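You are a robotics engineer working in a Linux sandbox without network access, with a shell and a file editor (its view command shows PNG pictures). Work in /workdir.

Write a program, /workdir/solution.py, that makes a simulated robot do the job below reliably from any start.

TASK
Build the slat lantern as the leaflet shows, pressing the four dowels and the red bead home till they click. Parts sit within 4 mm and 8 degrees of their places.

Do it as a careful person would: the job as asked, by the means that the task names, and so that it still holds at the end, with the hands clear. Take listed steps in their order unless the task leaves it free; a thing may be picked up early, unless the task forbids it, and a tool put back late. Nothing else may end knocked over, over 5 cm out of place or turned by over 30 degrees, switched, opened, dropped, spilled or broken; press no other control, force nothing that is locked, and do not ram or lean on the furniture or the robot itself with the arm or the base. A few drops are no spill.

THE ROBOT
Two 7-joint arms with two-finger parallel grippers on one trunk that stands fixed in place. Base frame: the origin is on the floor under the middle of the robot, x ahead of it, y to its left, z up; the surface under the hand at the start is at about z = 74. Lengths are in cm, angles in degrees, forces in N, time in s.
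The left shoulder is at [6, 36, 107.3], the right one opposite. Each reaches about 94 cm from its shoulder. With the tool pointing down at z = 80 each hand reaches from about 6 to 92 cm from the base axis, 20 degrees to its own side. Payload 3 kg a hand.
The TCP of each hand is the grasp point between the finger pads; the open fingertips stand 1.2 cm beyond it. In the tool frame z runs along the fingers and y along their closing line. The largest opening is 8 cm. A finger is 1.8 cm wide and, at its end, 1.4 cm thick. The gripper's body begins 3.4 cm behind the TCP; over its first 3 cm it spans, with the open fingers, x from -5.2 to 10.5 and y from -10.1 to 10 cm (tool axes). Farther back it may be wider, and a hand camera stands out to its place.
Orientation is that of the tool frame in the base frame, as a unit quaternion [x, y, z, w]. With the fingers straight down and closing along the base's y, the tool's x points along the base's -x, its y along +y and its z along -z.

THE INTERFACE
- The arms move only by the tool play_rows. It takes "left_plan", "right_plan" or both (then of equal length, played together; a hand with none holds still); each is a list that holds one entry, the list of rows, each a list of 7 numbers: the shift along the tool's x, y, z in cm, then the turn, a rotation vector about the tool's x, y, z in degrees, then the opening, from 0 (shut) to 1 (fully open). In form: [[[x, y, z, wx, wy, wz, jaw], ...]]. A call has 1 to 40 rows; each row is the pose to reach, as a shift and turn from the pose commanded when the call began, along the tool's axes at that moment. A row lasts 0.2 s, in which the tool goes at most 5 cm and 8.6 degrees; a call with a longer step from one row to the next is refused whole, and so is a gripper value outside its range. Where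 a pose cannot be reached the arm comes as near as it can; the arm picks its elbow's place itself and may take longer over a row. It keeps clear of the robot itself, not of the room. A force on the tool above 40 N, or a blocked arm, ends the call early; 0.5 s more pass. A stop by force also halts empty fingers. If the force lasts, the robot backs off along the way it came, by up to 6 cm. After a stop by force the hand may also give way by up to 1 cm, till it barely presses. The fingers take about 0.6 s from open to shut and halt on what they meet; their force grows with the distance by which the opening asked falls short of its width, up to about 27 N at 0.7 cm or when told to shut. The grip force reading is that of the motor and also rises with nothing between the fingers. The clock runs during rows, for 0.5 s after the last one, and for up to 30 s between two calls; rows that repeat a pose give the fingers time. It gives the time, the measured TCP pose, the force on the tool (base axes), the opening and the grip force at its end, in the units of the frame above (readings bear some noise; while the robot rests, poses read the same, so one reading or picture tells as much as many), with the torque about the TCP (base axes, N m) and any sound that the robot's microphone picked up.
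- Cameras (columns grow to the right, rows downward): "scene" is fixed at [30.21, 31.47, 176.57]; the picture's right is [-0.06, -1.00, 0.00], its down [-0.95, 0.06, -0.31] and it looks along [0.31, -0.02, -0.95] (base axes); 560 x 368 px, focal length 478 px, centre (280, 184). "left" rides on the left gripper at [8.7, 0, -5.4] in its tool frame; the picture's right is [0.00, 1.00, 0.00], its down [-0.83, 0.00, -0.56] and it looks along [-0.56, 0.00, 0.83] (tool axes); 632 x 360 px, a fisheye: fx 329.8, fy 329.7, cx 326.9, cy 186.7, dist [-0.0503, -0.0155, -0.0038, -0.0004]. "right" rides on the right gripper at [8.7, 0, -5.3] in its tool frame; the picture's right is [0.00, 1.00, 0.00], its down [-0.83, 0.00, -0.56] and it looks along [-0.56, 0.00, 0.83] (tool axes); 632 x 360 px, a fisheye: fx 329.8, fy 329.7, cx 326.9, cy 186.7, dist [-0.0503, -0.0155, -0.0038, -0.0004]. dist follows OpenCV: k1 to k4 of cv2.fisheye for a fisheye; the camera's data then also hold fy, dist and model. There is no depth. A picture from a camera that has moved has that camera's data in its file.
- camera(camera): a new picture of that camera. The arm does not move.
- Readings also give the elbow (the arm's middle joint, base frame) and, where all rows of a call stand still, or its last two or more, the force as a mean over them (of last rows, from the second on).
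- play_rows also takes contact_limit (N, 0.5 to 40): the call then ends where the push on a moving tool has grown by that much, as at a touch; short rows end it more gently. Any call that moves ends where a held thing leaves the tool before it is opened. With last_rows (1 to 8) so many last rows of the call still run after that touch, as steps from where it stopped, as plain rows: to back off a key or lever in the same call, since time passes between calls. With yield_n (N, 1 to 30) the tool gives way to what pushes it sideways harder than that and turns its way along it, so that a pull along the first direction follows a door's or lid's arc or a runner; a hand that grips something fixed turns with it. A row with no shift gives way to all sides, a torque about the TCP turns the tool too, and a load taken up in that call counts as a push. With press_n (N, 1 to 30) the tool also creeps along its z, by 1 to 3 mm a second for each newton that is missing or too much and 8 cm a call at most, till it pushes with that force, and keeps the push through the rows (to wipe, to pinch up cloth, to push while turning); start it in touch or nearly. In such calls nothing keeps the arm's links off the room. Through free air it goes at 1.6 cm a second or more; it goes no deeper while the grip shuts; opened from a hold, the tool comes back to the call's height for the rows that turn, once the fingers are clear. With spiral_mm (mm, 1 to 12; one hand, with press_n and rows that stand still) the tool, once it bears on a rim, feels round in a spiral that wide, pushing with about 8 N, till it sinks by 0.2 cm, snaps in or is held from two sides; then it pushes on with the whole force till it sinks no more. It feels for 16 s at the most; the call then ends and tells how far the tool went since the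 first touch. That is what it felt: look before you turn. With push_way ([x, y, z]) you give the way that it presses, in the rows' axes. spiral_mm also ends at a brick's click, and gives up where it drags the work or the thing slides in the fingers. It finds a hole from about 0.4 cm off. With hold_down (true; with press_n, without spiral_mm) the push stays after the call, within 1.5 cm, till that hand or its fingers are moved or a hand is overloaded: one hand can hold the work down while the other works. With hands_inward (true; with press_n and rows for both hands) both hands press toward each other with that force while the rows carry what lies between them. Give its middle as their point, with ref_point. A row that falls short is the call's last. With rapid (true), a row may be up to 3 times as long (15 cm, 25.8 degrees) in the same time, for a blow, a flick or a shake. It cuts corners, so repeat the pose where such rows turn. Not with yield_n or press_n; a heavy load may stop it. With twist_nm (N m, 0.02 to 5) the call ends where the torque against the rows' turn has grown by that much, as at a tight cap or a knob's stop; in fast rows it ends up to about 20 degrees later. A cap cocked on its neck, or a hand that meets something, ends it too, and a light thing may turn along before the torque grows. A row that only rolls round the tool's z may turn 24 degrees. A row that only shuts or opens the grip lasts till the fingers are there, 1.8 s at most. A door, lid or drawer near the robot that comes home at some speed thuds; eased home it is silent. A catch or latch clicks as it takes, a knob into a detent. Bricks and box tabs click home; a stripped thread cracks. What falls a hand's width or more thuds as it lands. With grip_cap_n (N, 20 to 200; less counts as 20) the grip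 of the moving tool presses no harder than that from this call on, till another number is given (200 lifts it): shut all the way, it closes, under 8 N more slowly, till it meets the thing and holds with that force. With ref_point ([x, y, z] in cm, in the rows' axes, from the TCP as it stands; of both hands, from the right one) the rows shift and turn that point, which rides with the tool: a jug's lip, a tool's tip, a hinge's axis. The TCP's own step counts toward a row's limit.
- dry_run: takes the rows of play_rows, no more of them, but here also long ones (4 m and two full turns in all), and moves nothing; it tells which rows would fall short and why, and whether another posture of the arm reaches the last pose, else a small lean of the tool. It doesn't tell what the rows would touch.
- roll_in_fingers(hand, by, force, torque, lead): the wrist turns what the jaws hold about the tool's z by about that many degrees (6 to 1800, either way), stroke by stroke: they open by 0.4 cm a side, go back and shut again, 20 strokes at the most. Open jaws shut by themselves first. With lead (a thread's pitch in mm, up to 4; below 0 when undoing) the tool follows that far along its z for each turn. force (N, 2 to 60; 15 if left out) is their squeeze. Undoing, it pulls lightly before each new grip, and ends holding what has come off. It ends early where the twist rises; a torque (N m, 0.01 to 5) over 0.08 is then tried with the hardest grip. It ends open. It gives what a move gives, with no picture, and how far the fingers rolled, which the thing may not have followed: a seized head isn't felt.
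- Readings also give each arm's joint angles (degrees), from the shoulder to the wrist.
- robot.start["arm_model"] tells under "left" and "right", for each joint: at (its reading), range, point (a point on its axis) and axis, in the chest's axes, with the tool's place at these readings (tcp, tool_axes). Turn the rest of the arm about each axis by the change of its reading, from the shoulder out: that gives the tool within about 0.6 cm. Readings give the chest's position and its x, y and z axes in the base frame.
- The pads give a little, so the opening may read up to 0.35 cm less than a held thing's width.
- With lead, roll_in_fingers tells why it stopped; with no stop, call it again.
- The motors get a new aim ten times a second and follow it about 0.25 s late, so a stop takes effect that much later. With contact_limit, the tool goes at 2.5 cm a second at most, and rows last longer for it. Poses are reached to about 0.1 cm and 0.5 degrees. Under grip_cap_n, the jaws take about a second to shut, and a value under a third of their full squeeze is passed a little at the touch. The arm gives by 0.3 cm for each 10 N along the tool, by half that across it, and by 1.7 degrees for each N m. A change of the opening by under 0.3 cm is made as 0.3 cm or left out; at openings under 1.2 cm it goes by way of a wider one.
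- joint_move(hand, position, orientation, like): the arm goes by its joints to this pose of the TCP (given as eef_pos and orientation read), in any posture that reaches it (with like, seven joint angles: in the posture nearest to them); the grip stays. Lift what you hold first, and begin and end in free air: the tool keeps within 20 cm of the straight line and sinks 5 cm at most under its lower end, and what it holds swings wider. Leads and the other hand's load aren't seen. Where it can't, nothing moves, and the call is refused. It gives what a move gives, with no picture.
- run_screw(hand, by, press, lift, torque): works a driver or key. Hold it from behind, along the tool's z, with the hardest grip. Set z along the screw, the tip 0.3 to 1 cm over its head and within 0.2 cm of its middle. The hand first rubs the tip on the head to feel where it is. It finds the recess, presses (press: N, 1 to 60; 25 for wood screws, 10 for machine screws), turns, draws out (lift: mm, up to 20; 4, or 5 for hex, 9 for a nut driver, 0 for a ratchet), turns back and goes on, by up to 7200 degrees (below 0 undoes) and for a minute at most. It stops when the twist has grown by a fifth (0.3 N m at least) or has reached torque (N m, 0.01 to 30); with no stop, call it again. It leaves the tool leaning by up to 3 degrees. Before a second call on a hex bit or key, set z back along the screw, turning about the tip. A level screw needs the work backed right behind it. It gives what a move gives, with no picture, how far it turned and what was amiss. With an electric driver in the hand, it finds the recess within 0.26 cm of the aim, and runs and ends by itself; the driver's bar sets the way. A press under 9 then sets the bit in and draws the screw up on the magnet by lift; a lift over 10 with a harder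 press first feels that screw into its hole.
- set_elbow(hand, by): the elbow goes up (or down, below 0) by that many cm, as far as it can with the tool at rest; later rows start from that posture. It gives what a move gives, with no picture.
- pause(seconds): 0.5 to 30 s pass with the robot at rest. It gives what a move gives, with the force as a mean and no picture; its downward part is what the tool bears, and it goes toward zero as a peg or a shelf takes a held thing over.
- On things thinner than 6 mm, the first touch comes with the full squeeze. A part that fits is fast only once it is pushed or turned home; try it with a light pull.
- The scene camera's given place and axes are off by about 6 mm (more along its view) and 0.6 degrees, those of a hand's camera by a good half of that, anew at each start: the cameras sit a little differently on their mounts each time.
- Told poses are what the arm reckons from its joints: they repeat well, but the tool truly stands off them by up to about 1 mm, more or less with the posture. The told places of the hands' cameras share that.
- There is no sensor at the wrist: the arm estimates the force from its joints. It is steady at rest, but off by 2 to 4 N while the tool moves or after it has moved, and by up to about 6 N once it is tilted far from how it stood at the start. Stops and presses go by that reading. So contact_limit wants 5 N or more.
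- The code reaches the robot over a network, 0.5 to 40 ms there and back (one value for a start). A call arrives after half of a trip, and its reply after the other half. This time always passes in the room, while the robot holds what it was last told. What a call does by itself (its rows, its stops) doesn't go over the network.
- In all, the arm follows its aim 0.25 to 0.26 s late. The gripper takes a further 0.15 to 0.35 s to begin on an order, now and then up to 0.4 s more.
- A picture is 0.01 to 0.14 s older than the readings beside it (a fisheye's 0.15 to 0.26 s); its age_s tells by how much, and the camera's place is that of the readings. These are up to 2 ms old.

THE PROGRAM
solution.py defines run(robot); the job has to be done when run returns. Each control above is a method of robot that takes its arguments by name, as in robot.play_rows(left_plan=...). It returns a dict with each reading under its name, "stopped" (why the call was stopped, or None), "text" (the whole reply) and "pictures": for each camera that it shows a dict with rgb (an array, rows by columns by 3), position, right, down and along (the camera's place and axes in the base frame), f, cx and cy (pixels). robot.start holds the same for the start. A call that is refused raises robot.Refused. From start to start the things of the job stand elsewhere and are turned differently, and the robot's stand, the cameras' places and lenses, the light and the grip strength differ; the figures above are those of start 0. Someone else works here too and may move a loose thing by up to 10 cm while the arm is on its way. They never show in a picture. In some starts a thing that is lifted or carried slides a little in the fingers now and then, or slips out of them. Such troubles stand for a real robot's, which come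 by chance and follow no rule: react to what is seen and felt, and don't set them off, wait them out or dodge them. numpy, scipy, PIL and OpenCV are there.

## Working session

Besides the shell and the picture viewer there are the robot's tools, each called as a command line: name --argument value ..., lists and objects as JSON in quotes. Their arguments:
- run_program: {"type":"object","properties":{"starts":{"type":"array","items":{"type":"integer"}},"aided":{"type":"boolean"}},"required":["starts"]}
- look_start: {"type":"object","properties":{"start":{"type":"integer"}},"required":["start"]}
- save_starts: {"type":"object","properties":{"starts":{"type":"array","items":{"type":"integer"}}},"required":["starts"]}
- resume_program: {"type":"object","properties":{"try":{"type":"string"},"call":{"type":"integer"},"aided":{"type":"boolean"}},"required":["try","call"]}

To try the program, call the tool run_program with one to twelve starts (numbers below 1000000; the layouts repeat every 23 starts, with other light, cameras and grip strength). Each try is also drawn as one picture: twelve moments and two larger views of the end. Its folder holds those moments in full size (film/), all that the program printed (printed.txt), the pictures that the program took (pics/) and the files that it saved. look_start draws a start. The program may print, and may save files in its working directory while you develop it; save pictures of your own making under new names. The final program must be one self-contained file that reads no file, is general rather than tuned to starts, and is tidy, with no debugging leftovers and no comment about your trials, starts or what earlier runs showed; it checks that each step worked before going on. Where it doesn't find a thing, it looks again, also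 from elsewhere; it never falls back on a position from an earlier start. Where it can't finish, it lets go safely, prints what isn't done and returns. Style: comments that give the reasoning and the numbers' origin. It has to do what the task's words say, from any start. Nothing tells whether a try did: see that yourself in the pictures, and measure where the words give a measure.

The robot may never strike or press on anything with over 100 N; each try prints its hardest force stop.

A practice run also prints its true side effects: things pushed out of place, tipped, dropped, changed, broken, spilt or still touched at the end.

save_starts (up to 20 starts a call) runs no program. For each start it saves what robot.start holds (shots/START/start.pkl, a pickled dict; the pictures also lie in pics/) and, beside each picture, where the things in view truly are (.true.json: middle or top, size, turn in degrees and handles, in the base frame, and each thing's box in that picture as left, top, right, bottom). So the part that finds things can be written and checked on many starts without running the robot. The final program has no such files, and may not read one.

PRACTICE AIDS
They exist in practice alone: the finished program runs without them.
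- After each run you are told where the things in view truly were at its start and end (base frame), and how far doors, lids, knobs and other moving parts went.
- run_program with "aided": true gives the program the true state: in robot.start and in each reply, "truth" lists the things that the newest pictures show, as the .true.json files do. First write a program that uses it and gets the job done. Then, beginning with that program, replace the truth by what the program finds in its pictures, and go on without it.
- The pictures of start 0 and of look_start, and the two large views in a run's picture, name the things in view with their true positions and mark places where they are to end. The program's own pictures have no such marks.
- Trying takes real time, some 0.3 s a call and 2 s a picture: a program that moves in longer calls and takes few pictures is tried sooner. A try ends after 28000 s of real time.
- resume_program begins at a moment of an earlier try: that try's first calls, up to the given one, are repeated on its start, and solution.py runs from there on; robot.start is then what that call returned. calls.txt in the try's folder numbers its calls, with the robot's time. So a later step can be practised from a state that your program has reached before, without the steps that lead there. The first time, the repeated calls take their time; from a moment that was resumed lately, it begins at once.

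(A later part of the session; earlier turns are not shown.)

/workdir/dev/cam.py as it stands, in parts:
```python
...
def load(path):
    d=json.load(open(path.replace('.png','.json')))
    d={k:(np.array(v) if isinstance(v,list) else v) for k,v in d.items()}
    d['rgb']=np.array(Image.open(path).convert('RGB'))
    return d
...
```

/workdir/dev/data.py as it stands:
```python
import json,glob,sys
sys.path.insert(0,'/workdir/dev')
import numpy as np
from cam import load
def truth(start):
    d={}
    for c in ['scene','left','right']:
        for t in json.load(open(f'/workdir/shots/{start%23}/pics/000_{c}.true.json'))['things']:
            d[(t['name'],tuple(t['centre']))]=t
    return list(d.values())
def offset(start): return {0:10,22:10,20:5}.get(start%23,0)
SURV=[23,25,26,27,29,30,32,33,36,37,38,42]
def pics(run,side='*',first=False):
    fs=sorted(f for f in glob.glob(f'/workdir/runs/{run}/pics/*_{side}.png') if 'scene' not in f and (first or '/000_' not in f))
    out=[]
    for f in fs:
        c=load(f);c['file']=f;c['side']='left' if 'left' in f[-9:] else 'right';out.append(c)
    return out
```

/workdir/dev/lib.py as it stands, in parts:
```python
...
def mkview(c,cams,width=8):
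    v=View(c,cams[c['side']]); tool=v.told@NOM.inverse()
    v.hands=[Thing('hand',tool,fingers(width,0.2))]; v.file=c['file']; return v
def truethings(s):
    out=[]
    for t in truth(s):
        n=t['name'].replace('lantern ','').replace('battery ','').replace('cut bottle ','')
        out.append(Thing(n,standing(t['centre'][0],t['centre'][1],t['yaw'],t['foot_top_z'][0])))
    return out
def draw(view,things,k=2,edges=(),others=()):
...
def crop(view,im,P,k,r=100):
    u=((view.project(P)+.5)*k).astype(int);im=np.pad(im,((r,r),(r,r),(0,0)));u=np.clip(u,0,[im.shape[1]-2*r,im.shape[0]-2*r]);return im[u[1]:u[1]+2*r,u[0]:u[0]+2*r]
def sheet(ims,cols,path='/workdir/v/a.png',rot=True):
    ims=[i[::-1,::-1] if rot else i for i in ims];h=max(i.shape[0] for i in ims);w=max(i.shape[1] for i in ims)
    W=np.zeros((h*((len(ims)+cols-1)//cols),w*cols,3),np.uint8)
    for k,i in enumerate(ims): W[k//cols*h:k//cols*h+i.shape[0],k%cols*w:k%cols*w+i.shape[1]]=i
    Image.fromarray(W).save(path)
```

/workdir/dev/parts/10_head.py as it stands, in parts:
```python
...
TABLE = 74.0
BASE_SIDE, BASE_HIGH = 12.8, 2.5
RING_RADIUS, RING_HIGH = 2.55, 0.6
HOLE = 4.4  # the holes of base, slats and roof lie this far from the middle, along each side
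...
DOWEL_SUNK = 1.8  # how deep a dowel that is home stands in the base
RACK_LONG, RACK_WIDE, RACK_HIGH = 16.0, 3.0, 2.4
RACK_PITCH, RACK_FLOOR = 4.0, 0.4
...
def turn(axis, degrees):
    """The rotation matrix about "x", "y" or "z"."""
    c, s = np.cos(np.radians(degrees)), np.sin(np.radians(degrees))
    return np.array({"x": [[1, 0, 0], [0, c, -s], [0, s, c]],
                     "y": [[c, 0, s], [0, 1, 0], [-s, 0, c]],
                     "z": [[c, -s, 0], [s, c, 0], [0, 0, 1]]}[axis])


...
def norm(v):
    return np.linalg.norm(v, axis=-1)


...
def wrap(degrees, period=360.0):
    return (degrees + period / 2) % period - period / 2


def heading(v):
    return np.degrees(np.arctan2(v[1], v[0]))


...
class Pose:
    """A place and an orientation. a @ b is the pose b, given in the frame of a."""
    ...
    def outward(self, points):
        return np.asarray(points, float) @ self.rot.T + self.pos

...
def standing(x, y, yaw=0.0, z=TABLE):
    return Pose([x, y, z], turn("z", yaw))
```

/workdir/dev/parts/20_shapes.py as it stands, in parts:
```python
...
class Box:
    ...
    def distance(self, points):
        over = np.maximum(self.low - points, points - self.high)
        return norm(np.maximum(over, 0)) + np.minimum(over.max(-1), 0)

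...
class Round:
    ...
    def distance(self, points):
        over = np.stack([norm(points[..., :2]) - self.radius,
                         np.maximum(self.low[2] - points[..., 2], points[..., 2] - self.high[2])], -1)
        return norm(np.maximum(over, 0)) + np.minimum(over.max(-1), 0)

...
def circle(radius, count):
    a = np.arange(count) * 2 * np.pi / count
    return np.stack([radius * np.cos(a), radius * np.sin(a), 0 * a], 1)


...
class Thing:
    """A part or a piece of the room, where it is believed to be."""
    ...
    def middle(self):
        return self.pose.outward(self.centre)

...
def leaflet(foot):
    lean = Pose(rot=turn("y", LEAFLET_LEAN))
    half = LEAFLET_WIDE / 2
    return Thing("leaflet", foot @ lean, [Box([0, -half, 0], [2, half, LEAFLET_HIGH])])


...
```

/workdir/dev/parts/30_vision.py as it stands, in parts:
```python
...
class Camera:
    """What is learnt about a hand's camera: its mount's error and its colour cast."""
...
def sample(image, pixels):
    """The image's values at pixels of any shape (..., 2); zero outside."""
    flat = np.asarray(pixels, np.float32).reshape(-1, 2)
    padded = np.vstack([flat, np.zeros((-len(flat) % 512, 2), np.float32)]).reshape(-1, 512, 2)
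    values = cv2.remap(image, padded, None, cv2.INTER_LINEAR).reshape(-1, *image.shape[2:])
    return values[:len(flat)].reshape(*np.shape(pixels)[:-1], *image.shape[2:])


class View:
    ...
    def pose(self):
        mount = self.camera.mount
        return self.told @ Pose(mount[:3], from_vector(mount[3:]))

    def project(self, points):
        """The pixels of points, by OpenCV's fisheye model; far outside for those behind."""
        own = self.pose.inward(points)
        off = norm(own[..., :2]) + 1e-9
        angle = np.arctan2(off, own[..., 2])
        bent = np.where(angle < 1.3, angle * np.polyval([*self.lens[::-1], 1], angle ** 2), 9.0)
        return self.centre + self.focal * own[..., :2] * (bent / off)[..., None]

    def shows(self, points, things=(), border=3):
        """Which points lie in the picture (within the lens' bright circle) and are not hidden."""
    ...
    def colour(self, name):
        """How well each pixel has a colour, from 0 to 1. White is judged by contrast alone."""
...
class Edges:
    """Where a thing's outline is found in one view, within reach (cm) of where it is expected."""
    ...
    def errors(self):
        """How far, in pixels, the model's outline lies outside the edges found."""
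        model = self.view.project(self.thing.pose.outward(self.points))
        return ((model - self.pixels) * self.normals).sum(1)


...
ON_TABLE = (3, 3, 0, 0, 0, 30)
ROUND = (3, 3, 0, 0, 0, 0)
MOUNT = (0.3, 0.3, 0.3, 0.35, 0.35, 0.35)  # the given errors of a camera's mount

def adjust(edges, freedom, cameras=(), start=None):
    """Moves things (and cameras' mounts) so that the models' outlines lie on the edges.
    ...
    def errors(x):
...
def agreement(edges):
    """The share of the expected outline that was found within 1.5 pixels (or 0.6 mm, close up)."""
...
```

```bash
cd /workdir && sed -i 's/^BASE_SIDE, BASE_HIGH = 12.8, 2.5/BASE_SIDE, BASE_HIGH = 12.8, 2.4/; s/^RING_RADIUS, RING_HIGH = 2.55, 0.6/RING_RADIUS, RING_HIGH = 2.55, 0.7/' dev/parts/10_head.py && sed -i 's/^MOUNT = (0.3, 0.3, 0.3,/MOUNT = (0.3, 0.3, 0.5,/' dev/parts/30_vision.py && cat > /tmp/t.py <<'EOF'
import sys,time; sys.path.insert(0,'/workdir/dev')
from lib import *
import pickle
cams={'left':Camera(),'right':Camera()}
P=pics('006_start1','left',True)
V=[mkview(c,cams) for c in P]
print([v.file[-12:] for v in V])
T=truethings(1); T0=[t.pose for t in T]
use=[t for t in T if t.kind in('slat','roof')]
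base=[t for t in T if t.kind=='base']
VV=V[1:10]
for reach in(0.8,0.4,0.2,0.1):
    E=[Edges(t,v,reach,T) for t in use for v in VV if norm(t.middle-v.pose.pos)<30]+[Edges(base[0],v,reach,T) for v in VV[:3]]
    adjust(E,{t:ON_TABLE for t in use+base},[cams['left']])
    print(agreement(E),cams['left'].mount,np.std(np.concatenate([e.errors() for e in E]).clip(-2,2)))
for t,p in zip(T,T0):
    print(t.name,t.pose.pos,t.pose.pos-p.pos,wrap(t.pose.yaw-p.yaw).round(2))
pickle.dump((cams['left'].mount,[(t.name,t.pose.pos,t.pose.rot) for t in T]),open('/tmp/cal1.pkl','wb'))
def rect(v,pose,z,hx,hy,res,cx=0,cy=0):
    X,Y=np.meshgrid(np.arange(-hx,hx,1/res)+cx,np.arange(-hy,hy,1/res)+cy)
    im=sample(v.rgb,v.project(pose.outward(np.stack([X,Y,0*X+z],-1)))).astype(np.uint8).copy()
    return im
ims=[]
b=base[0]
for v in VV[1:3]:
    im=rect(v,b.pose,2.4,7,7,50)
    for sx in(-1,1):
        for sy in(-1,1):
            for r in(.4,.6): cv2.circle(im,(int((7+sx*4.4)*50),int((7+sy*4.4)*50)),int(r*50),(0,255,255),1)
    cv2.rectangle(im,(30,30),(670,670),(0,255,255),1)
    ims.append(im)
im=rect(VV[2],b.pose,2.9,3.5,3.5,100)
for r in(2,2.2,2.6): cv2.circle(im,(350,350),int(r*100),(0,255,255),1)
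ims.append(im)
o=[t for t in T if t.name=='orange slat' and t.pose.pos[0]<65][0]
L=[]
for v in (VV[0],VV[3],VV[4]):
    im=rect(v,o.pose,1.45,6,1.4,58)
    for sx in(-1,1):
        for r in(.45,.65): cv2.circle(im,(int((6+sx*4.4)*58),int(1.4*58)),int(r*58),(0,255,255),1)
    L.append(im)
ims.append(np.vstack(L))
o=[t for t in T if t.name=='roof'][0]
for v in VV[6:8]:
    im=rect(v,o.pose,.4,7,7,50)
    for sx in(-1,1):
        for sy in(-1,1):
            for r in(.45,.65): cv2.circle(im,(int((7+sx*4.4)*50),int((7+sy*4.4)*50)),int(r*50),(0,255,255),1)
    cv2.rectangle(im,(70,70),(630,630),(0,255,255),1);cv2.circle(im,(350,350),50,(0,255,255),1)
    ims.append(im)
sheet(ims,3,rot=False)
EOF
python3 /tmp/t.py
```

```text
['000_left.png', '005_left.png', '007_left.png', '009_left.png', '011_left.png', '014_left.png', '017_left.png', '021_left.png', '023_left.png', '027_left.png', '037_left.png', '039_left.png', '042_left.png', '044_left.png', '046_left.png']
0.7096114519427403 [-0.557  0.125 -0.386  0.139  0.818 -0.09 ] 1.0394642341844729
0.7337177747625508 [-0.5    0.071 -0.396  0.034  0.842 -0.178] 0.9974989720872474
0.7412682265174636 [-0.501  0.063 -0.396  0.02   0.863 -0.2  ] 0.9568384265245728
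0.7577092511013216 [-0.544  0.055 -0.395 -0.014  0.884 -0.205] 0.8819963175749155
base [74.87  15.449 74.   ] [ 0.37  -0.151  0.   ] 0.3
tea light [60.1  4.6 74. ] [0. 0. 0.] 0.0
shade [68.5  2.6 74. ] [0. 0. 0.] 0.0
red slat [59.409 11.994 74.   ] [ 0.209 -0.406  0.   ] 0.53
red slat [79.29 48.84 74.  ] [ 0.19 -0.16  0.  ] -1.29
orange slat [61.574 27.709 74.   ] [ 0.074 -0.391  0.   ] 0.02
orange slat [74.764 31.162 74.   ] [ 0.264 -0.138  0.   ] 1.98
yellow slat [64.532 46.763 74.   ] [ 0.132 -0.237  0.   ] 0.35
yellow slat [75.063 38.771 74.   ] [ 0.263 -0.129  0.   ] 1.78
green slat [62.028 37.208 74.   ] [ 0.228 -0.292  0.   ] 0.07
green slat [78.653 44.666 74.   ] [-0.047 -0.234  0.   ] 0.16
blue slat [61.087 32.569 74.   ] [-0.013 -0.431  0.   ] 0.19
blue slat [75.196 26.096 74.   ] [ 0.096 -0.204  0.   ] 0.38
roof [ 62.62  -13.196  74.   ] [ 0.12  -0.396  0.   ] 0.63
dowel [79.5 -0.5 74.4] [0. 0. 0.] 0.0
dowel [79.5 -4.5 74.4] [0. 0. 0.] 0.0
```

View /workdir/v/a.png

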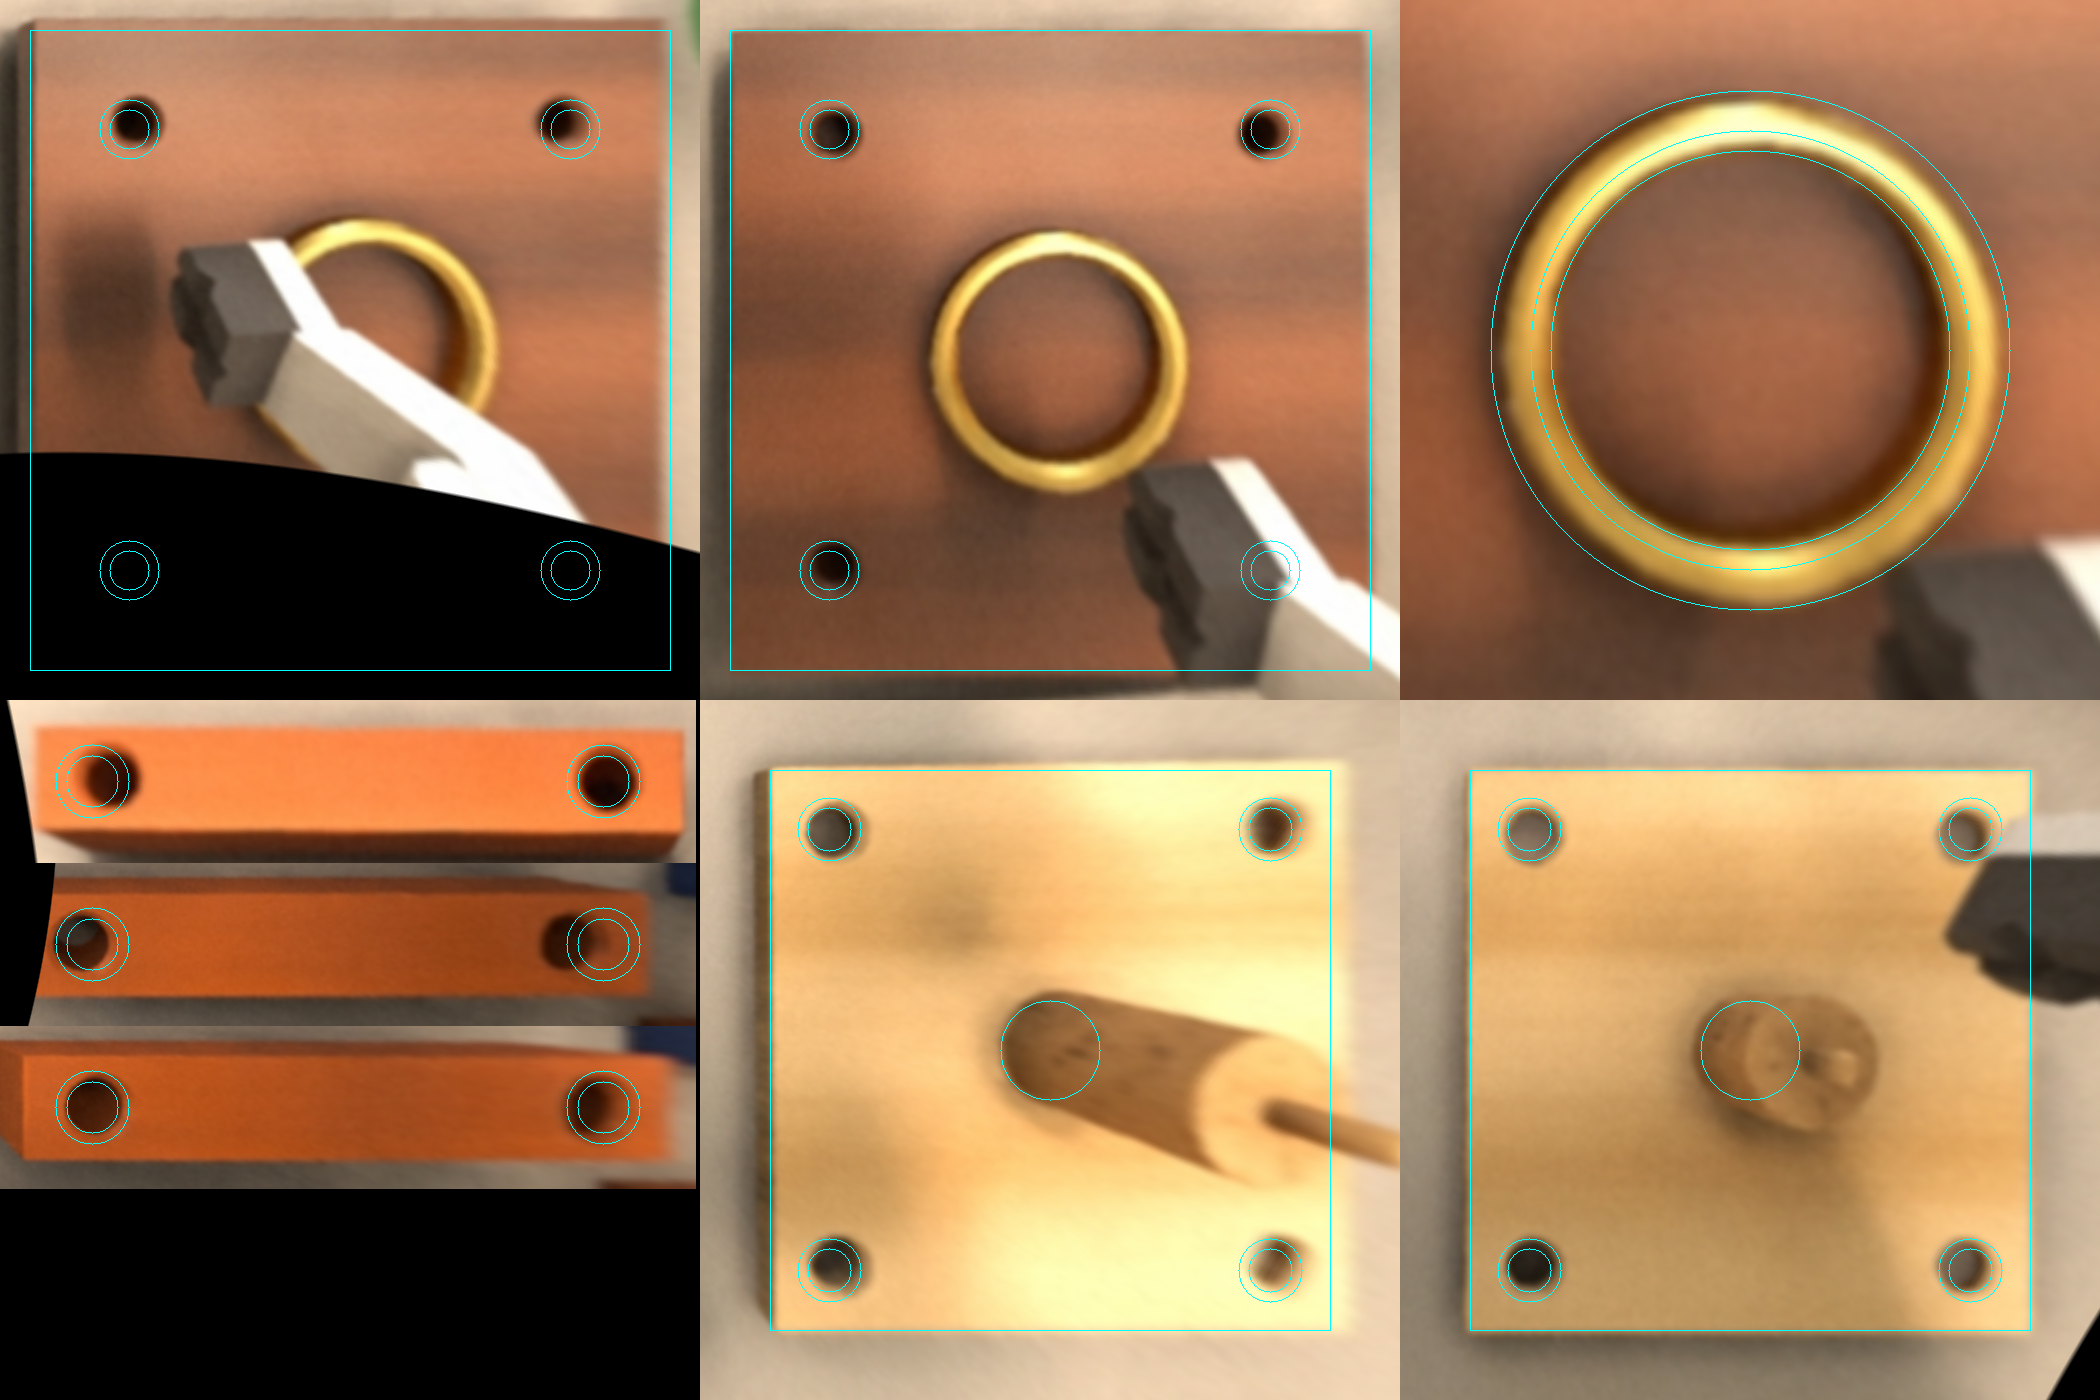

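```bash
cd /workdir && cat > /tmp/t.py <<'EOF'
import pickle,numpy as np
np.set_printoptions(precision=2,suppress=True,linewidth=200)
for s in range(23):
    d=pickle.load(open(f'shots/{s}/start.pkl','rb'))
    print(s,d['chest position'],d['left_eef_pos'],d['right_eef_pos'],np.array(d['left_orientation']),d['left_joint angles'])
d=pickle.load(open('shots/0/start.pkl','rb'))
print(d.keys())
m=d['arm_model']['left']
print(m)
EOF
python3 /tmp/t.py; cat runs/006_start1/calls.txt | head -20; head -c 2500 runs/005_start1/printed.txt
```

```text
0 [0.01, 0.01, 107.31] [42.74, 51.7, 102.61] [57.34, 0.48, 103.07] [0. 1. 0. 0.] [-24.3, -22.7, 1.1, 149.4, 0.5, 53.3, -23.6]
1 [-0.01, 0.01, 107.32] [45.46, 37.37, 106.12] [53.42, -9.39, 106.27] [0. 1. 0. 0.] [-4.6, -26.3, 2.5, 146.9, 1.3, 59.4, -3.0]
2 [-0.02, 0.0, 107.29] [39.54, 39.34, 105.29] [68.43, -13.41, 107.75] [0. 1. 0. 0.] [-8.0, -37.5, 2.2, 156.5, 1.5, 61.0, -7.0]
3 [0.0, 0.01, 107.3] [49.33, 41.67, 100.69] [63.2, -13.18, 101.24] [0. 1. 0. 0.] [-9.6, -14.2, 2.1, 144.6, 0.7, 49.6, -8.1]
4 [-0.02, 0.01, 107.3] [57.61, 39.23, 104.56] [43.55, -54.73, 102.51] [0. 1. 0. 0.] [-3.5, -3.6, -0.1, 126.8, 0.0, 56.9, -3.7]
5 [-0.01, 0.0, 107.31] [49.98, 36.67, 105.38] [68.31, -13.52, 103.07] [-0.  1. -0.  0.] [-2.6, -17.3, 1.6, 140.1, 0.7, 57.3, -1.4]
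6 [0.0, 0.01, 107.28] [59.17, 35.79, 103.61] [42.52, -56.64, 102.72] [0. 1. 0. 0.] [0.3, -0.6, 0.0, 124.7, 0.0, 55.9, 0.2]
7 [-0.02, 0.01, 107.32] [44.44, 32.47, 101.0] [42.64, -56.47, 106.26] [-0.  1.  0.  0.] [0.4, -23.8, 4.9, 152.9, 2.6, 50.9, 3.3]
8 [-0.0, 0.01, 107.3] [42.95, 29.78, 109.08] [48.31, -4.93, 103.94] [0. 1. 0. 0.] [4.6, -31.9, 4.4, 146.7, 2.6, 65.1, 7.3]
9 [0.01, -0.0, 107.3] [42.35, 37.18, 105.44] [43.44, -55.05, 99.19] [0. 1. 0. 0.] [-5.6, -32.1, 3.5, 152.4, 2.2, 59.6, -3.7]
10 [0.01, 0.01, 107.31] [34.96, 33.65, 106.08] [43.37, -55.15, 103.15] [0. 1. 0. 0.] [0.2, -48.8, 4.2, 161.9, 3.5, 66.9, 1.5]
11 [-0.0, -0.0, 107.28] [40.9, 40.75, 100.43] [55.14, -3.97, 104.28] [ 0.  1. -0.  0.] [-10.1, -30.0, 2.4, 158.8, 1.7, 51.3, -9.0]
12 [-0.02, -0.01, 107.29] [47.03, 37.52, 101.99] [63.48, -11.19, 107.13] [ 0.  1.  0. -0.] [-3.9, -20.1, 1.7, 148.0, 0.8, 52.1, -2.7]
13 [-0.0, -0.0, 107.29] [39.31, 35.65, 98.58] [58.08, -1.78, 100.48] [ 0.  1.  0. -0.] [-2.6, -32.1, 3.5, 163.3, 2.5, 48.8, -1.4]
14 [0.01, 0.0, 107.31] [37.34, 36.63, 106.94] [43.34, -55.18, 106.19] [0. 1. 0. 0.] [0.1, -43.7, -1.2, 157.8, -0.9, 65.9, -0.4]
15 [0.01, 0.0, 107.29] [46.14, 35.99, 100.42] [40.59, -6.09, 107.5] [0. 1. 0. 0.] [-3.2, -20.3, 3.2, 150.8, 1.4, 49.5, -1.2]
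16 [0.01, 0.0, 107.31] [43.33, 38.33, 104.17] [48.33, -4.47, 102.04] [0. 1. 0. 0.] [-5.8, -28.9, 2.2, 152.1, 1.3, 56.9, -4.7]
17 [0.03, 0.0, 107.31] [50.45, 39.9, 101.28] [48.45, -0.64, 101.25] [ 0.  1. -0. -0.] [-7.7, -13.1, 2.6, 142.4, 0.9, 50.8, -5.7]
18 [0.01, -0.01, 107.28] [38.8, 34.2, 100.96] [47.91, -7.32, 101.76] [0. 1. 0. 0.] [-1.0, -35.9, 4.4, 162.1, 3.2, 53.7, 0.7]
19 [-0.01, -0.01, 107.31] [46.97, 32.76, 102.41] [43.75, -54.38, 109.13] [0. 1. 0. 0.] [-0.6, -20.5, 5.0, 147.6, 2.2, 52.8, 2.8]
20 [-0.01, 0.0, 107.29] [49.59, 47.41, 103.91] [48.24, -4.87, 103.28] [0. 1. 0. 0.] [-16.6, -14.5, 1.9, 139.6, 0.5, 54.9, -15.2]
21 [-0.0, 0.0, 107.31] [42.08, 29.39, 107.9] [65.61, -1.85, 108.92] [ 0.  1.  0. -0.] [5.0, -32.8, 4.9, 149.2, 3.0, 63.7, 7.8]
22 [-0.01, -0.0, 107.31] [35.57, 38.74, 106.49] [55.91, -1.31, 102.91] [-0.  1.  0.  0.] [5.3, -48.0, -9.8, 160.5, -7.9, 67.3, 1.9]
dict_keys(['stopped', 'text', 'time_s', 'left_eef_pos', 'left_orientation', 'left_wrist_force', 'left_ft_torque', 'left_width', 'left_finger_force', 'left_joint angles', 'left_elbow', 'right_eef_pos', 'right_orientation', 'right_wrist_force', 'right_ft_torque', 'right_width', 'right_finger_force', 'right_joint angles', 'right_elbow', 'chest position', 'chest axes', 'pictures', 'arm_model'])
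{'at': [-24.26, -22.69, 1.09, 149.39, 0.52, 53.3, -23.58], 'range': [[-164.0, 164.0], [-99.0, 99.0], [-164.0, 164.0], [6.0, 174.0], [-164.0, 164.0], [-33.0, 179.0], [-209.0, 119.0]], 'point': [[6.0, 36.0, 0.0], [6.0, 36.0, 0.0], [-5.11, 30.99, 29.15], [1.89, 33.97, 32.34], [34.66, 48.18, 16.0], [34.66, 48.18, 16.0], [42.73, 51.7, 5.3]], 'axis': [[0.0, 0.0, -1.0], [-0.4108, 0.9117, 0.0], [0.3517, 0.1585, -0.9226], [-0.3947, 0.9188, 0.0073], [-0.7349, -0.3205, 0.5976], [-0.3997, 0.9167, 0.0001], [0.0, -0.0001, 1.0]], 'slides': [False, False, False, False, False, False, False], 'tcp': [42.73, 51.7, -4.7], 'tool_axes': [[-1.0, 0.0003, 0.0], [0.0003, 1.0, 0.0001], [0.0, 0.0001, -1.0]]}
1 2.3 s play_rows
2 4.5 s play_rows
3 6.2 s play_rows
4 6.2 s camera
5 7.7 s play_rows
6 7.7 s camera
7 8.8 s play_rows
8 8.8 s camera
9 10.4 s play_rows
10 10.4 s camera
11 11.5 s play_rows
12 11.6 s camera
13 13.3 s play_rows
14 14.8 s play_rows
15 14.8 s camera
16 16.5 s play_rows
17 18.2 s play_rows
18 18.2 s camera
19 20.1 s play_rows
20 20.1 s camera
right go [ 50. -35. 105.] err [ 0.   -0.03 -0.02] [0.115 0.    0.115] F [0.2, 1.3, -1.6] w 8.02 0.0 stop None t 2.4 q [31.5, -19.6, -28.9, 140.3, -10.9, 57.4, 9.8]
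left go [ 55.  25. 105.] err [-0.04 -0.01  0.  ] [0.115 0.115 0.   ] F [-1.0, 1.7, 1.6] w 8.02 0.1 stop None t 4.1 q [0.6, -6.5, 11.8, 129.2, 1.5, 57.3, 11.6]
left go [ 50.  30. 100.] err [0.01 0.03 0.04] [ 0.164 -0.041  0.261] F [0.0, -0.2, 1.3] w 8.02 0.0 stop None t 6.8 q [-9.3, -12.5, 21.3, 143.5, -14.1, 49.6, 101.1]
left go [ 65.  30. 100.] err [-0.02  0.02  0.04] [0.119 0.237 0.044] F [-2.0, 0.0, 0.4] w 8.02 0.0 stop None t 8.4 q [-9.7, 13.0, 20.3, 113.7, -23.6, 56.8, 103.7]
left go [ 80.  30. 100.] err [-0.07 -0.05  0.04] [0.192 0.15  0.035] F [-2.4, 0.6, 1.0] w 8.02 0.0 stop None t 9.9 q [-2.7, 40.6, 16.1, 71.2, -27.0, 71.6, 98.9]
left go [ 65.  20. 110.] err [-0.03  0.05 -0.04] [ 0.098  0.057 -0.042] F [-0.9, -0.2, 0.0] w 8.02 0.0 stop None t 11.9 q [3.2, 13.7, 21.4, 98.1, -30.0, 77.7, 113.0]
left go [ 50.  15. 110.] err [0.07 0.05 0.  ] [-0.013  0.053 -0.237] F [-1.6, 0.6, -0.5] w 8.02 0.0 stop None t 15.5 q [130.5, 20.4, -104.0, 118.7, -3.2, 76.9, 114.5]
left go [ 55.  12. 100.] err [ 0.04  0.02 -0.1 ] [ 0.115  0.    -0.229] F [-0.9, 0.5, 2.4] w 8.02 0.0 stop None t 18.4 q [136.4, -13.5, -108.3, 123.8, -16.3, 53.0, 37.4]
right go [ 50. -25. 110.] err [-0.02  0.05  0.05] [-0.162 -0.162  0.162] F [1.5, 0.3, -0.6] w 8.02 0.0 stop None t 21.4 q [50.6, -21.3, -33.3, 133.0, -12.8, 65.4, -65.6]
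right go [ 55.    -12.756 112.179] err [-0.04   0.006  0.041] [-0.157  0.143  0.076] F [-0.8, 1.3, -1.0] w 8.02 0.2 stop None t 23.3 q [79.7, -16.8, -63.4, 129.6, 50.6, 52.9, -104.9]
left go [ 55.  12. 100.] err [ 0.05  0.05 -0.04] [0.111 0.03  0.128] F [-0.8, 1.0, 1.9] w 8.02 0.1 stop None t 25.6 q [139.8, -11.4, -112.0, 123.9, -13.4, 52.6, 65.7]
left go [ 55.  12. 100.] err [ 0.01  0.04 -0.01] [0.099 0.057 0.257] F [-1.3, -0.1, 1.3] w 8.02 0.1 stop None t 27.0 q [143.9, -9.5, -116.5, 124.0, -10.8, 52.2, 94.1]
left go [ 55.  12. 100.] err [-0.06  0.08  0.08] [-0.486  0.162 -0.162] F [0.1, 1.1, 1.7] w 8.02 0.0 stop None t 28.6 q [163.2, -5.6, -136.7, 124.5, -4.2, 51.4, 118.7]
left go [ 55.  12. 100.] err [0.03 0.09 0.01] [ 0.044 -0.106 -0.227] F [-0.2, 0.8, 2.3] w 8.02 0.0 stop None t 30.4 q [140.2, -10.9, -112.6, 124.0, -12.8, 52.5, 79.9]
left go [ 55.  12. 100.] err [-0.03 -0.01  0.04] [ 0.    -0.115  0.   ] F [-1.2, 1.2, 1.4] w 8.02 0.0 stop None t 32.1 q [133.1, -16.0, -104.3, 123.7, -19.4, 53.7, 
```

```bash
cd /workdir && cat >> dev/lib.py <<'EOF'
import pickle
def calibrated(s):
    m,T=pickle.load(open(f'/workdir/dev/cal/cal{s}.pkl','rb'))
    cams={'left':Camera(),'right':Camera()}
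    for k in cams: cams[k].mount=m[k]
    return cams,[mkview(c,cams) for c in pics(f'007_start{s}')],[Thing(n,Pose(p,r)) for n,p,r in T]
def rect(v,pose,hx,hy,res):
    X,Y=np.meshgrid(np.arange(-hx,hx,1/res),np.arange(-hy,hy,1/res))
    return sample(v.rgb,v.project(pose.outward(np.stack([X,Y,0*X],-1)))).astype(np.uint8).copy()
def side(v,p,hx,z0,z1,res,grid=1,yaw=None):
    """vertical plane through p facing the camera, with a cm grid"""
    d=np.array(p,float)-v.pose.pos;a=heading(d)-90 if yaw is None else yaw;u=turn('z',a)[:,0]
    X,Z=np.meshgrid(np.arange(-hx,hx,1/res),np.arange(z1,z0,-1/res))
    im=sample(v.rgb,v.project(np.array(p,float)+X[...,None]*u+Z[...,None]*UP)).astype(np.uint8).copy()
    for x in np.arange(-int(hx),hx,grid): im[::4,int(round((x+hx)*res))%im.shape[1]]=(0,255,255)
    for z in np.arange(0,z1,grid): im[int(round((z1-z)*res))%im.shape[0],::4]=(0,255,255)
    return im
EOF
mkdir -p dev/cal; cp /tmp/cal*.pkl dev/cal/; cat > /tmp/t.py <<'EOF'
import sys,time; sys.path.insert(0,'/workdir/dev')
from lib import *
ims=[]
for s in (33,37):
    cams,V,T=calibrated(s)
    T.append(Thing('rack',standing(79.5,-6.5,90)))
    T+= [Thing('dowel',standing(79.5,y,0,74.4)) for y in(-8.5,-12.5)]
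    for name in('tea light','shade','roof','rack'):
        t=[t for t in T if t.name==name][0]
        vs=[v for v in V if v.shows(t.middle[None],[o for o in T if o is not t],40)[0]]
        vs.sort(key=lambda v:norm(v.pose.pos-t.middle))
        if name!='roof': print(name,fit(t,vs[:5],ON_TABLE if name=='rack' else ROUND,T),t.pose.pos)
        for v in vs[:3]:
            k=int(np.clip(norm(v.pose.pos-t.middle)/t.reach*0.45,2,8))
            ims.append(crop(v,draw(v,[t],k),t.middle,k,165))
sheet(ims,6)
EOF
python3 /tmp/t.py
```

```text
tea light 1.0 [72.626 -9.401 74.   ]
shade 0.7022058823529411 [66.768  0.671 74.   ]
rack 0.6542372881355932 [79.655 -6.13  74.   ]
tea light 0.9571428571428572 [60.825 17.862 74.   ]
shade 0.7976653696498055 [72.656  0.968 74.   ]
rack 0.6653225806451613 [79.508 -6.089 74.   ]
```

View /workdir/v/a.png

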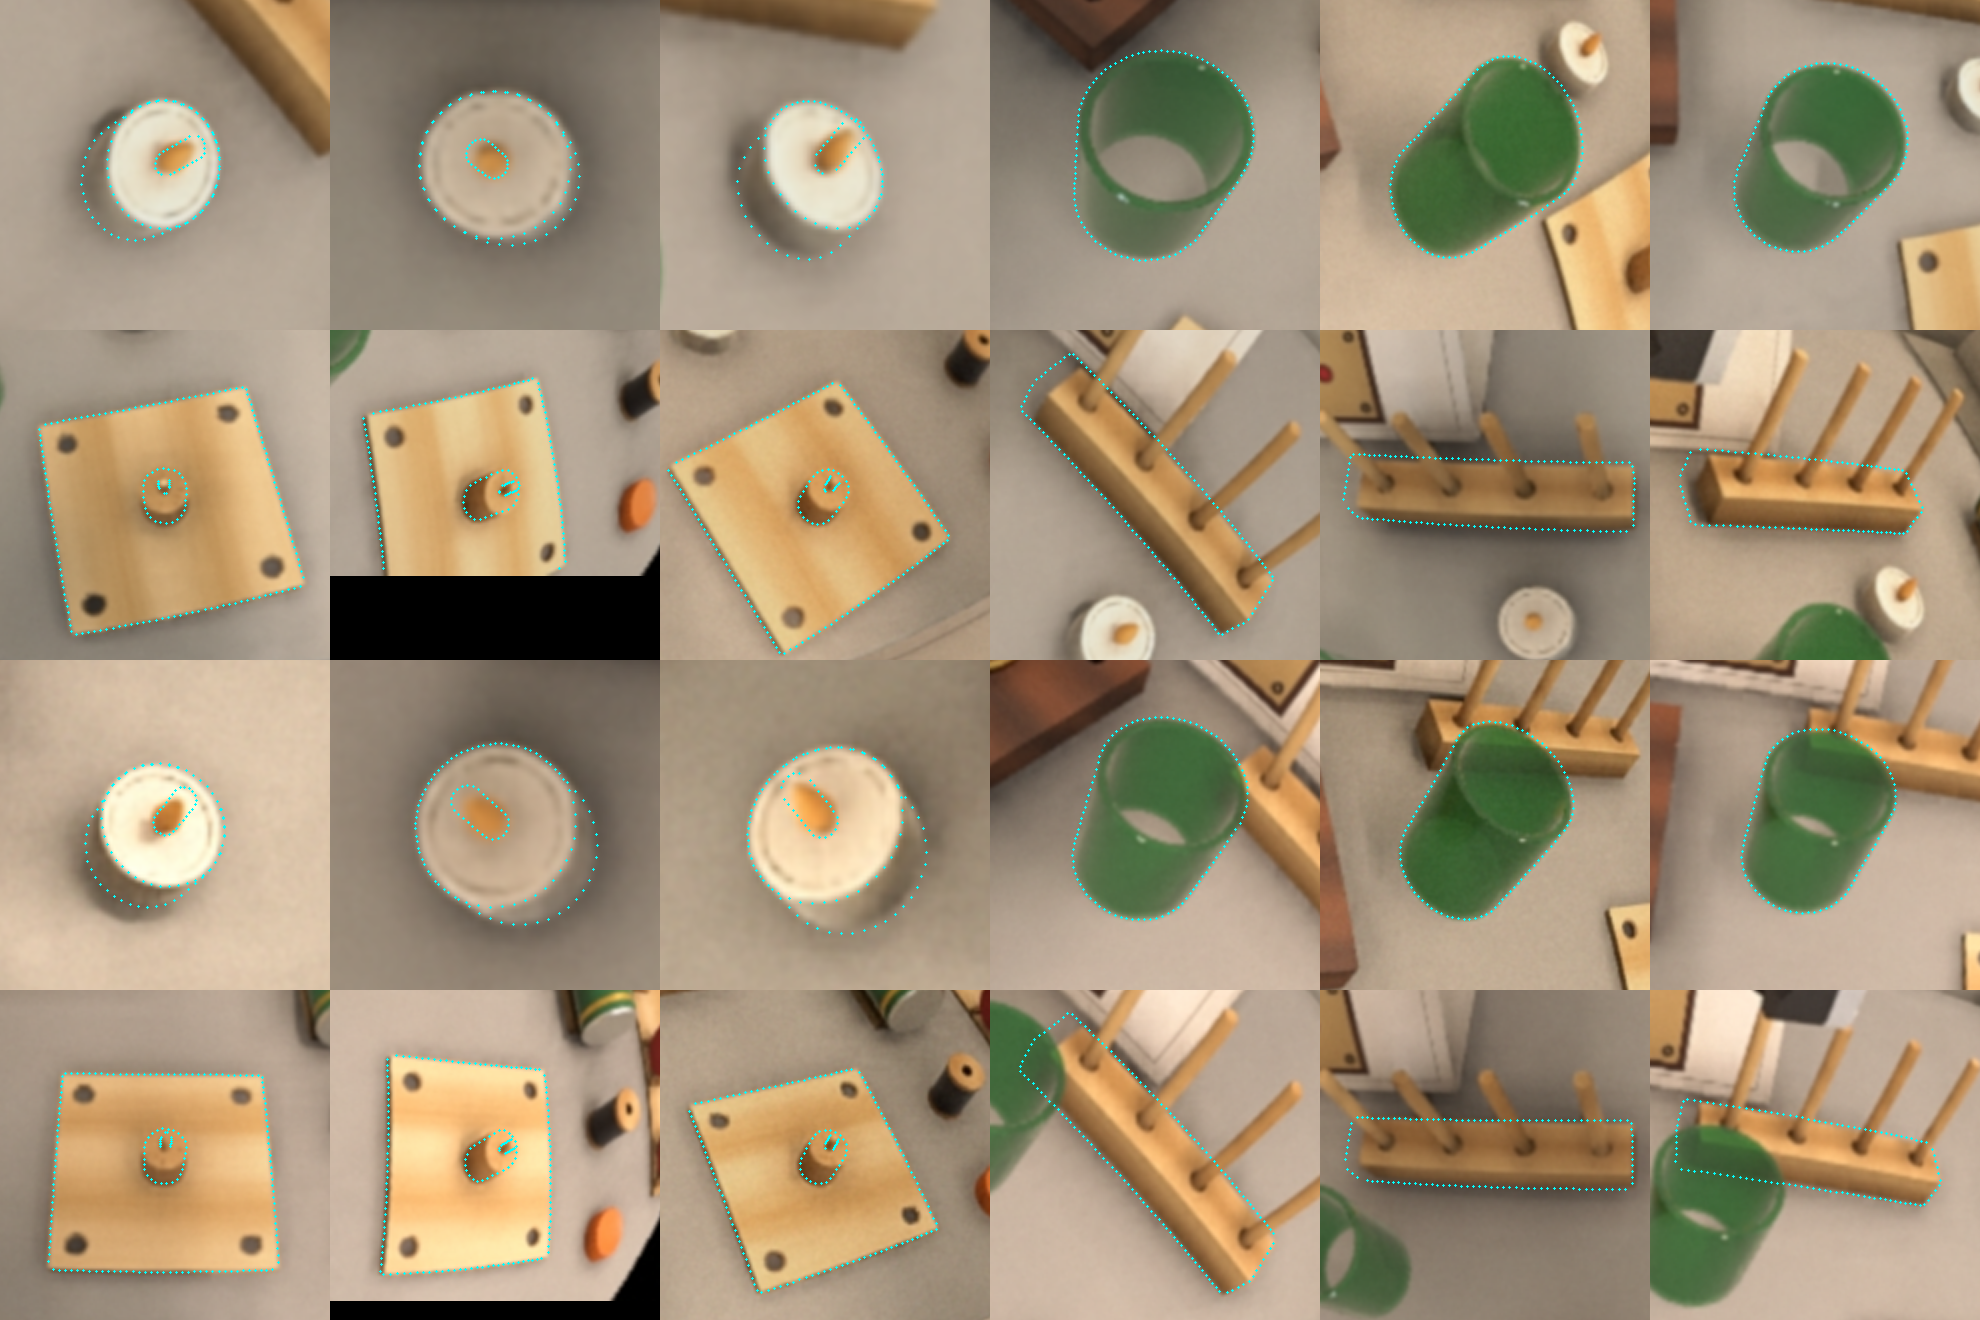

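```bash
cd /workdir && sed -i 's/^RACK_LONG, RACK_WIDE, RACK_HIGH = 16.0/RACK_LONG, RACK_WIDE, RACK_HIGH = 15.2/' dev/parts/10_head.py && cat > /tmp/t.py <<'EOF'
import sys,time; sys.path.insert(0,'/workdir/dev')
from lib import *
out={}
ims=[]
for s in SURV:
    cams,V,T=calibrated(s);o=offset(s)
    T=[t for t in T if t.name!='dowel']
    T.append(Thing('rack',standing(79.5,-6.5+o,90)))
    T+= [Thing('dowel',standing(79.5,y+o,0,74.4)) for y in(-.5,-4.5,-8.5,-12.5)]
    # bead
    X,Y=np.meshgrid(np.arange(52,92,.25),np.arange(-20,52,.25)+o);G=np.stack([X,Y,0*X+75],-1).reshape(-1,3)
    num=np.zeros(len(G));den=num.copy()
    for v in V:
        w=v.shows(G);num+=w*sample(v.colour('red'),v.project(G));den+=w
    m=num/np.maximum(den,2);m[np.min([t.distance(G) for t in T if t.name=='red slat']+[leaflet(standing(83.3,15+o)).distance(G)-2],0)<1.2]=0
    m=cv2.GaussianBlur(m.reshape(X.shape),(0,0),2).ravel();b=G[m.argmax()]
    T.append(Thing('bead',standing(b[0],b[1])))
    for t in T:
        if t.name not in('tea light','shade','rack','bead','dowel'): continue
        vs=[v for v in V if v.shows(t.middle[None],[o for o in T if o is not t],20)[0]]
        vs.sort(key=lambda v:norm(v.pose.pos-t.middle));vs=vs[:6]
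        if len(vs)<3: continue
        a=fit(t,vs,ON_TABLE if t.name=='rack' else ROUND,T)
        if a<.4: print(s,t.name,a);continue
        E=[Edges(t,v,.3,T) for v in vs];p0=t.pose;so=[q for q in t.solids if q.colour][0]
        def f(x):
            pose=p0@Pose([x[0],x[1],0],turn('z',x[2]*10));sc=1+np.array([x[3],x[4] if t.name=='rack' else x[3],0])/(so.high-so.low)
            sc[2]=1+x[5]/so.high[2]
            o=np.concatenate([((e.view.project(pose.outward(e.points*sc))-e.pixels)*e.normals).sum(1) for e in E])/.4
            return np.r_[np.sign(o)*np.sqrt(np.log1p(o**2)),x]
        x=least_squares(f,np.zeros(6)).x
        out.setdefault(t.name,[]).append(np.r_[x[3:],a,p0.pos[:2]+p0.rot[:2,:2]@x[:2]-[0,o]])
        if t.name=='bead': ims.append(crop(vs[0],draw(vs[0],[t],6),t.middle,6,130))
for k,v in out.items():
    v=np.array(v);print(k,np.median(v,0),v.std(0))
print(np.array(out['bead']))
sheet(ims,6)
EOF
python3 /tmp/t.py
```

```text
tea light [-0.032  0.    -0.095  0.979 73.162 -1.477] [ 0.01   0.     0.043  0.025  8.107 12.866]
shade [-0.04   0.    -0.111  0.707 62.138  3.378] [0.038 0.    0.062 0.099 8.95  7.98 ]
rack [-0.04  -0.139 -0.1    0.775 79.529 -6.53 ] [0.036 0.055 0.062 0.038 0.094 0.105]
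dowel [-0.006  0.    -0.138  0.692 79.479 -6.503] [0.017 0.    0.078 0.094 0.14  4.468]
bead [ 0.088  0.    -0.05   0.917 61.11   5.295] [ 0.027  0.     0.049  0.045  5.245 11.45 ]
[[ 0.119  0.    -0.175  0.833 60.366 14.815]
 [ 0.079  0.    -0.016  0.994 58.625  3.913]
 [ 0.088  0.    -0.013  0.917 67.618  4.88 ]
 [ 0.055 -0.    -0.008  0.929 58.831 38.216]
 [ 0.075  0.    -0.026  0.887 58.866 11.05 ]
 [ 0.097  0.    -0.077  0.945 61.942 -2.949]
 [ 0.144  0.    -0.026  0.944 64.735 -2.022]
 [ 0.089  0.    -0.105  0.839 59.719 27.024]
 [ 0.127  0.    -0.089  0.923 76.028  4.777]
 [ 0.077  0.    -0.042  0.917 61.308  4.509]
 [ 0.119  0.    -0.12   0.866 60.911 13.577]
 [ 0.057  0.    -0.058  0.869 70.576  5.71 ]]
```

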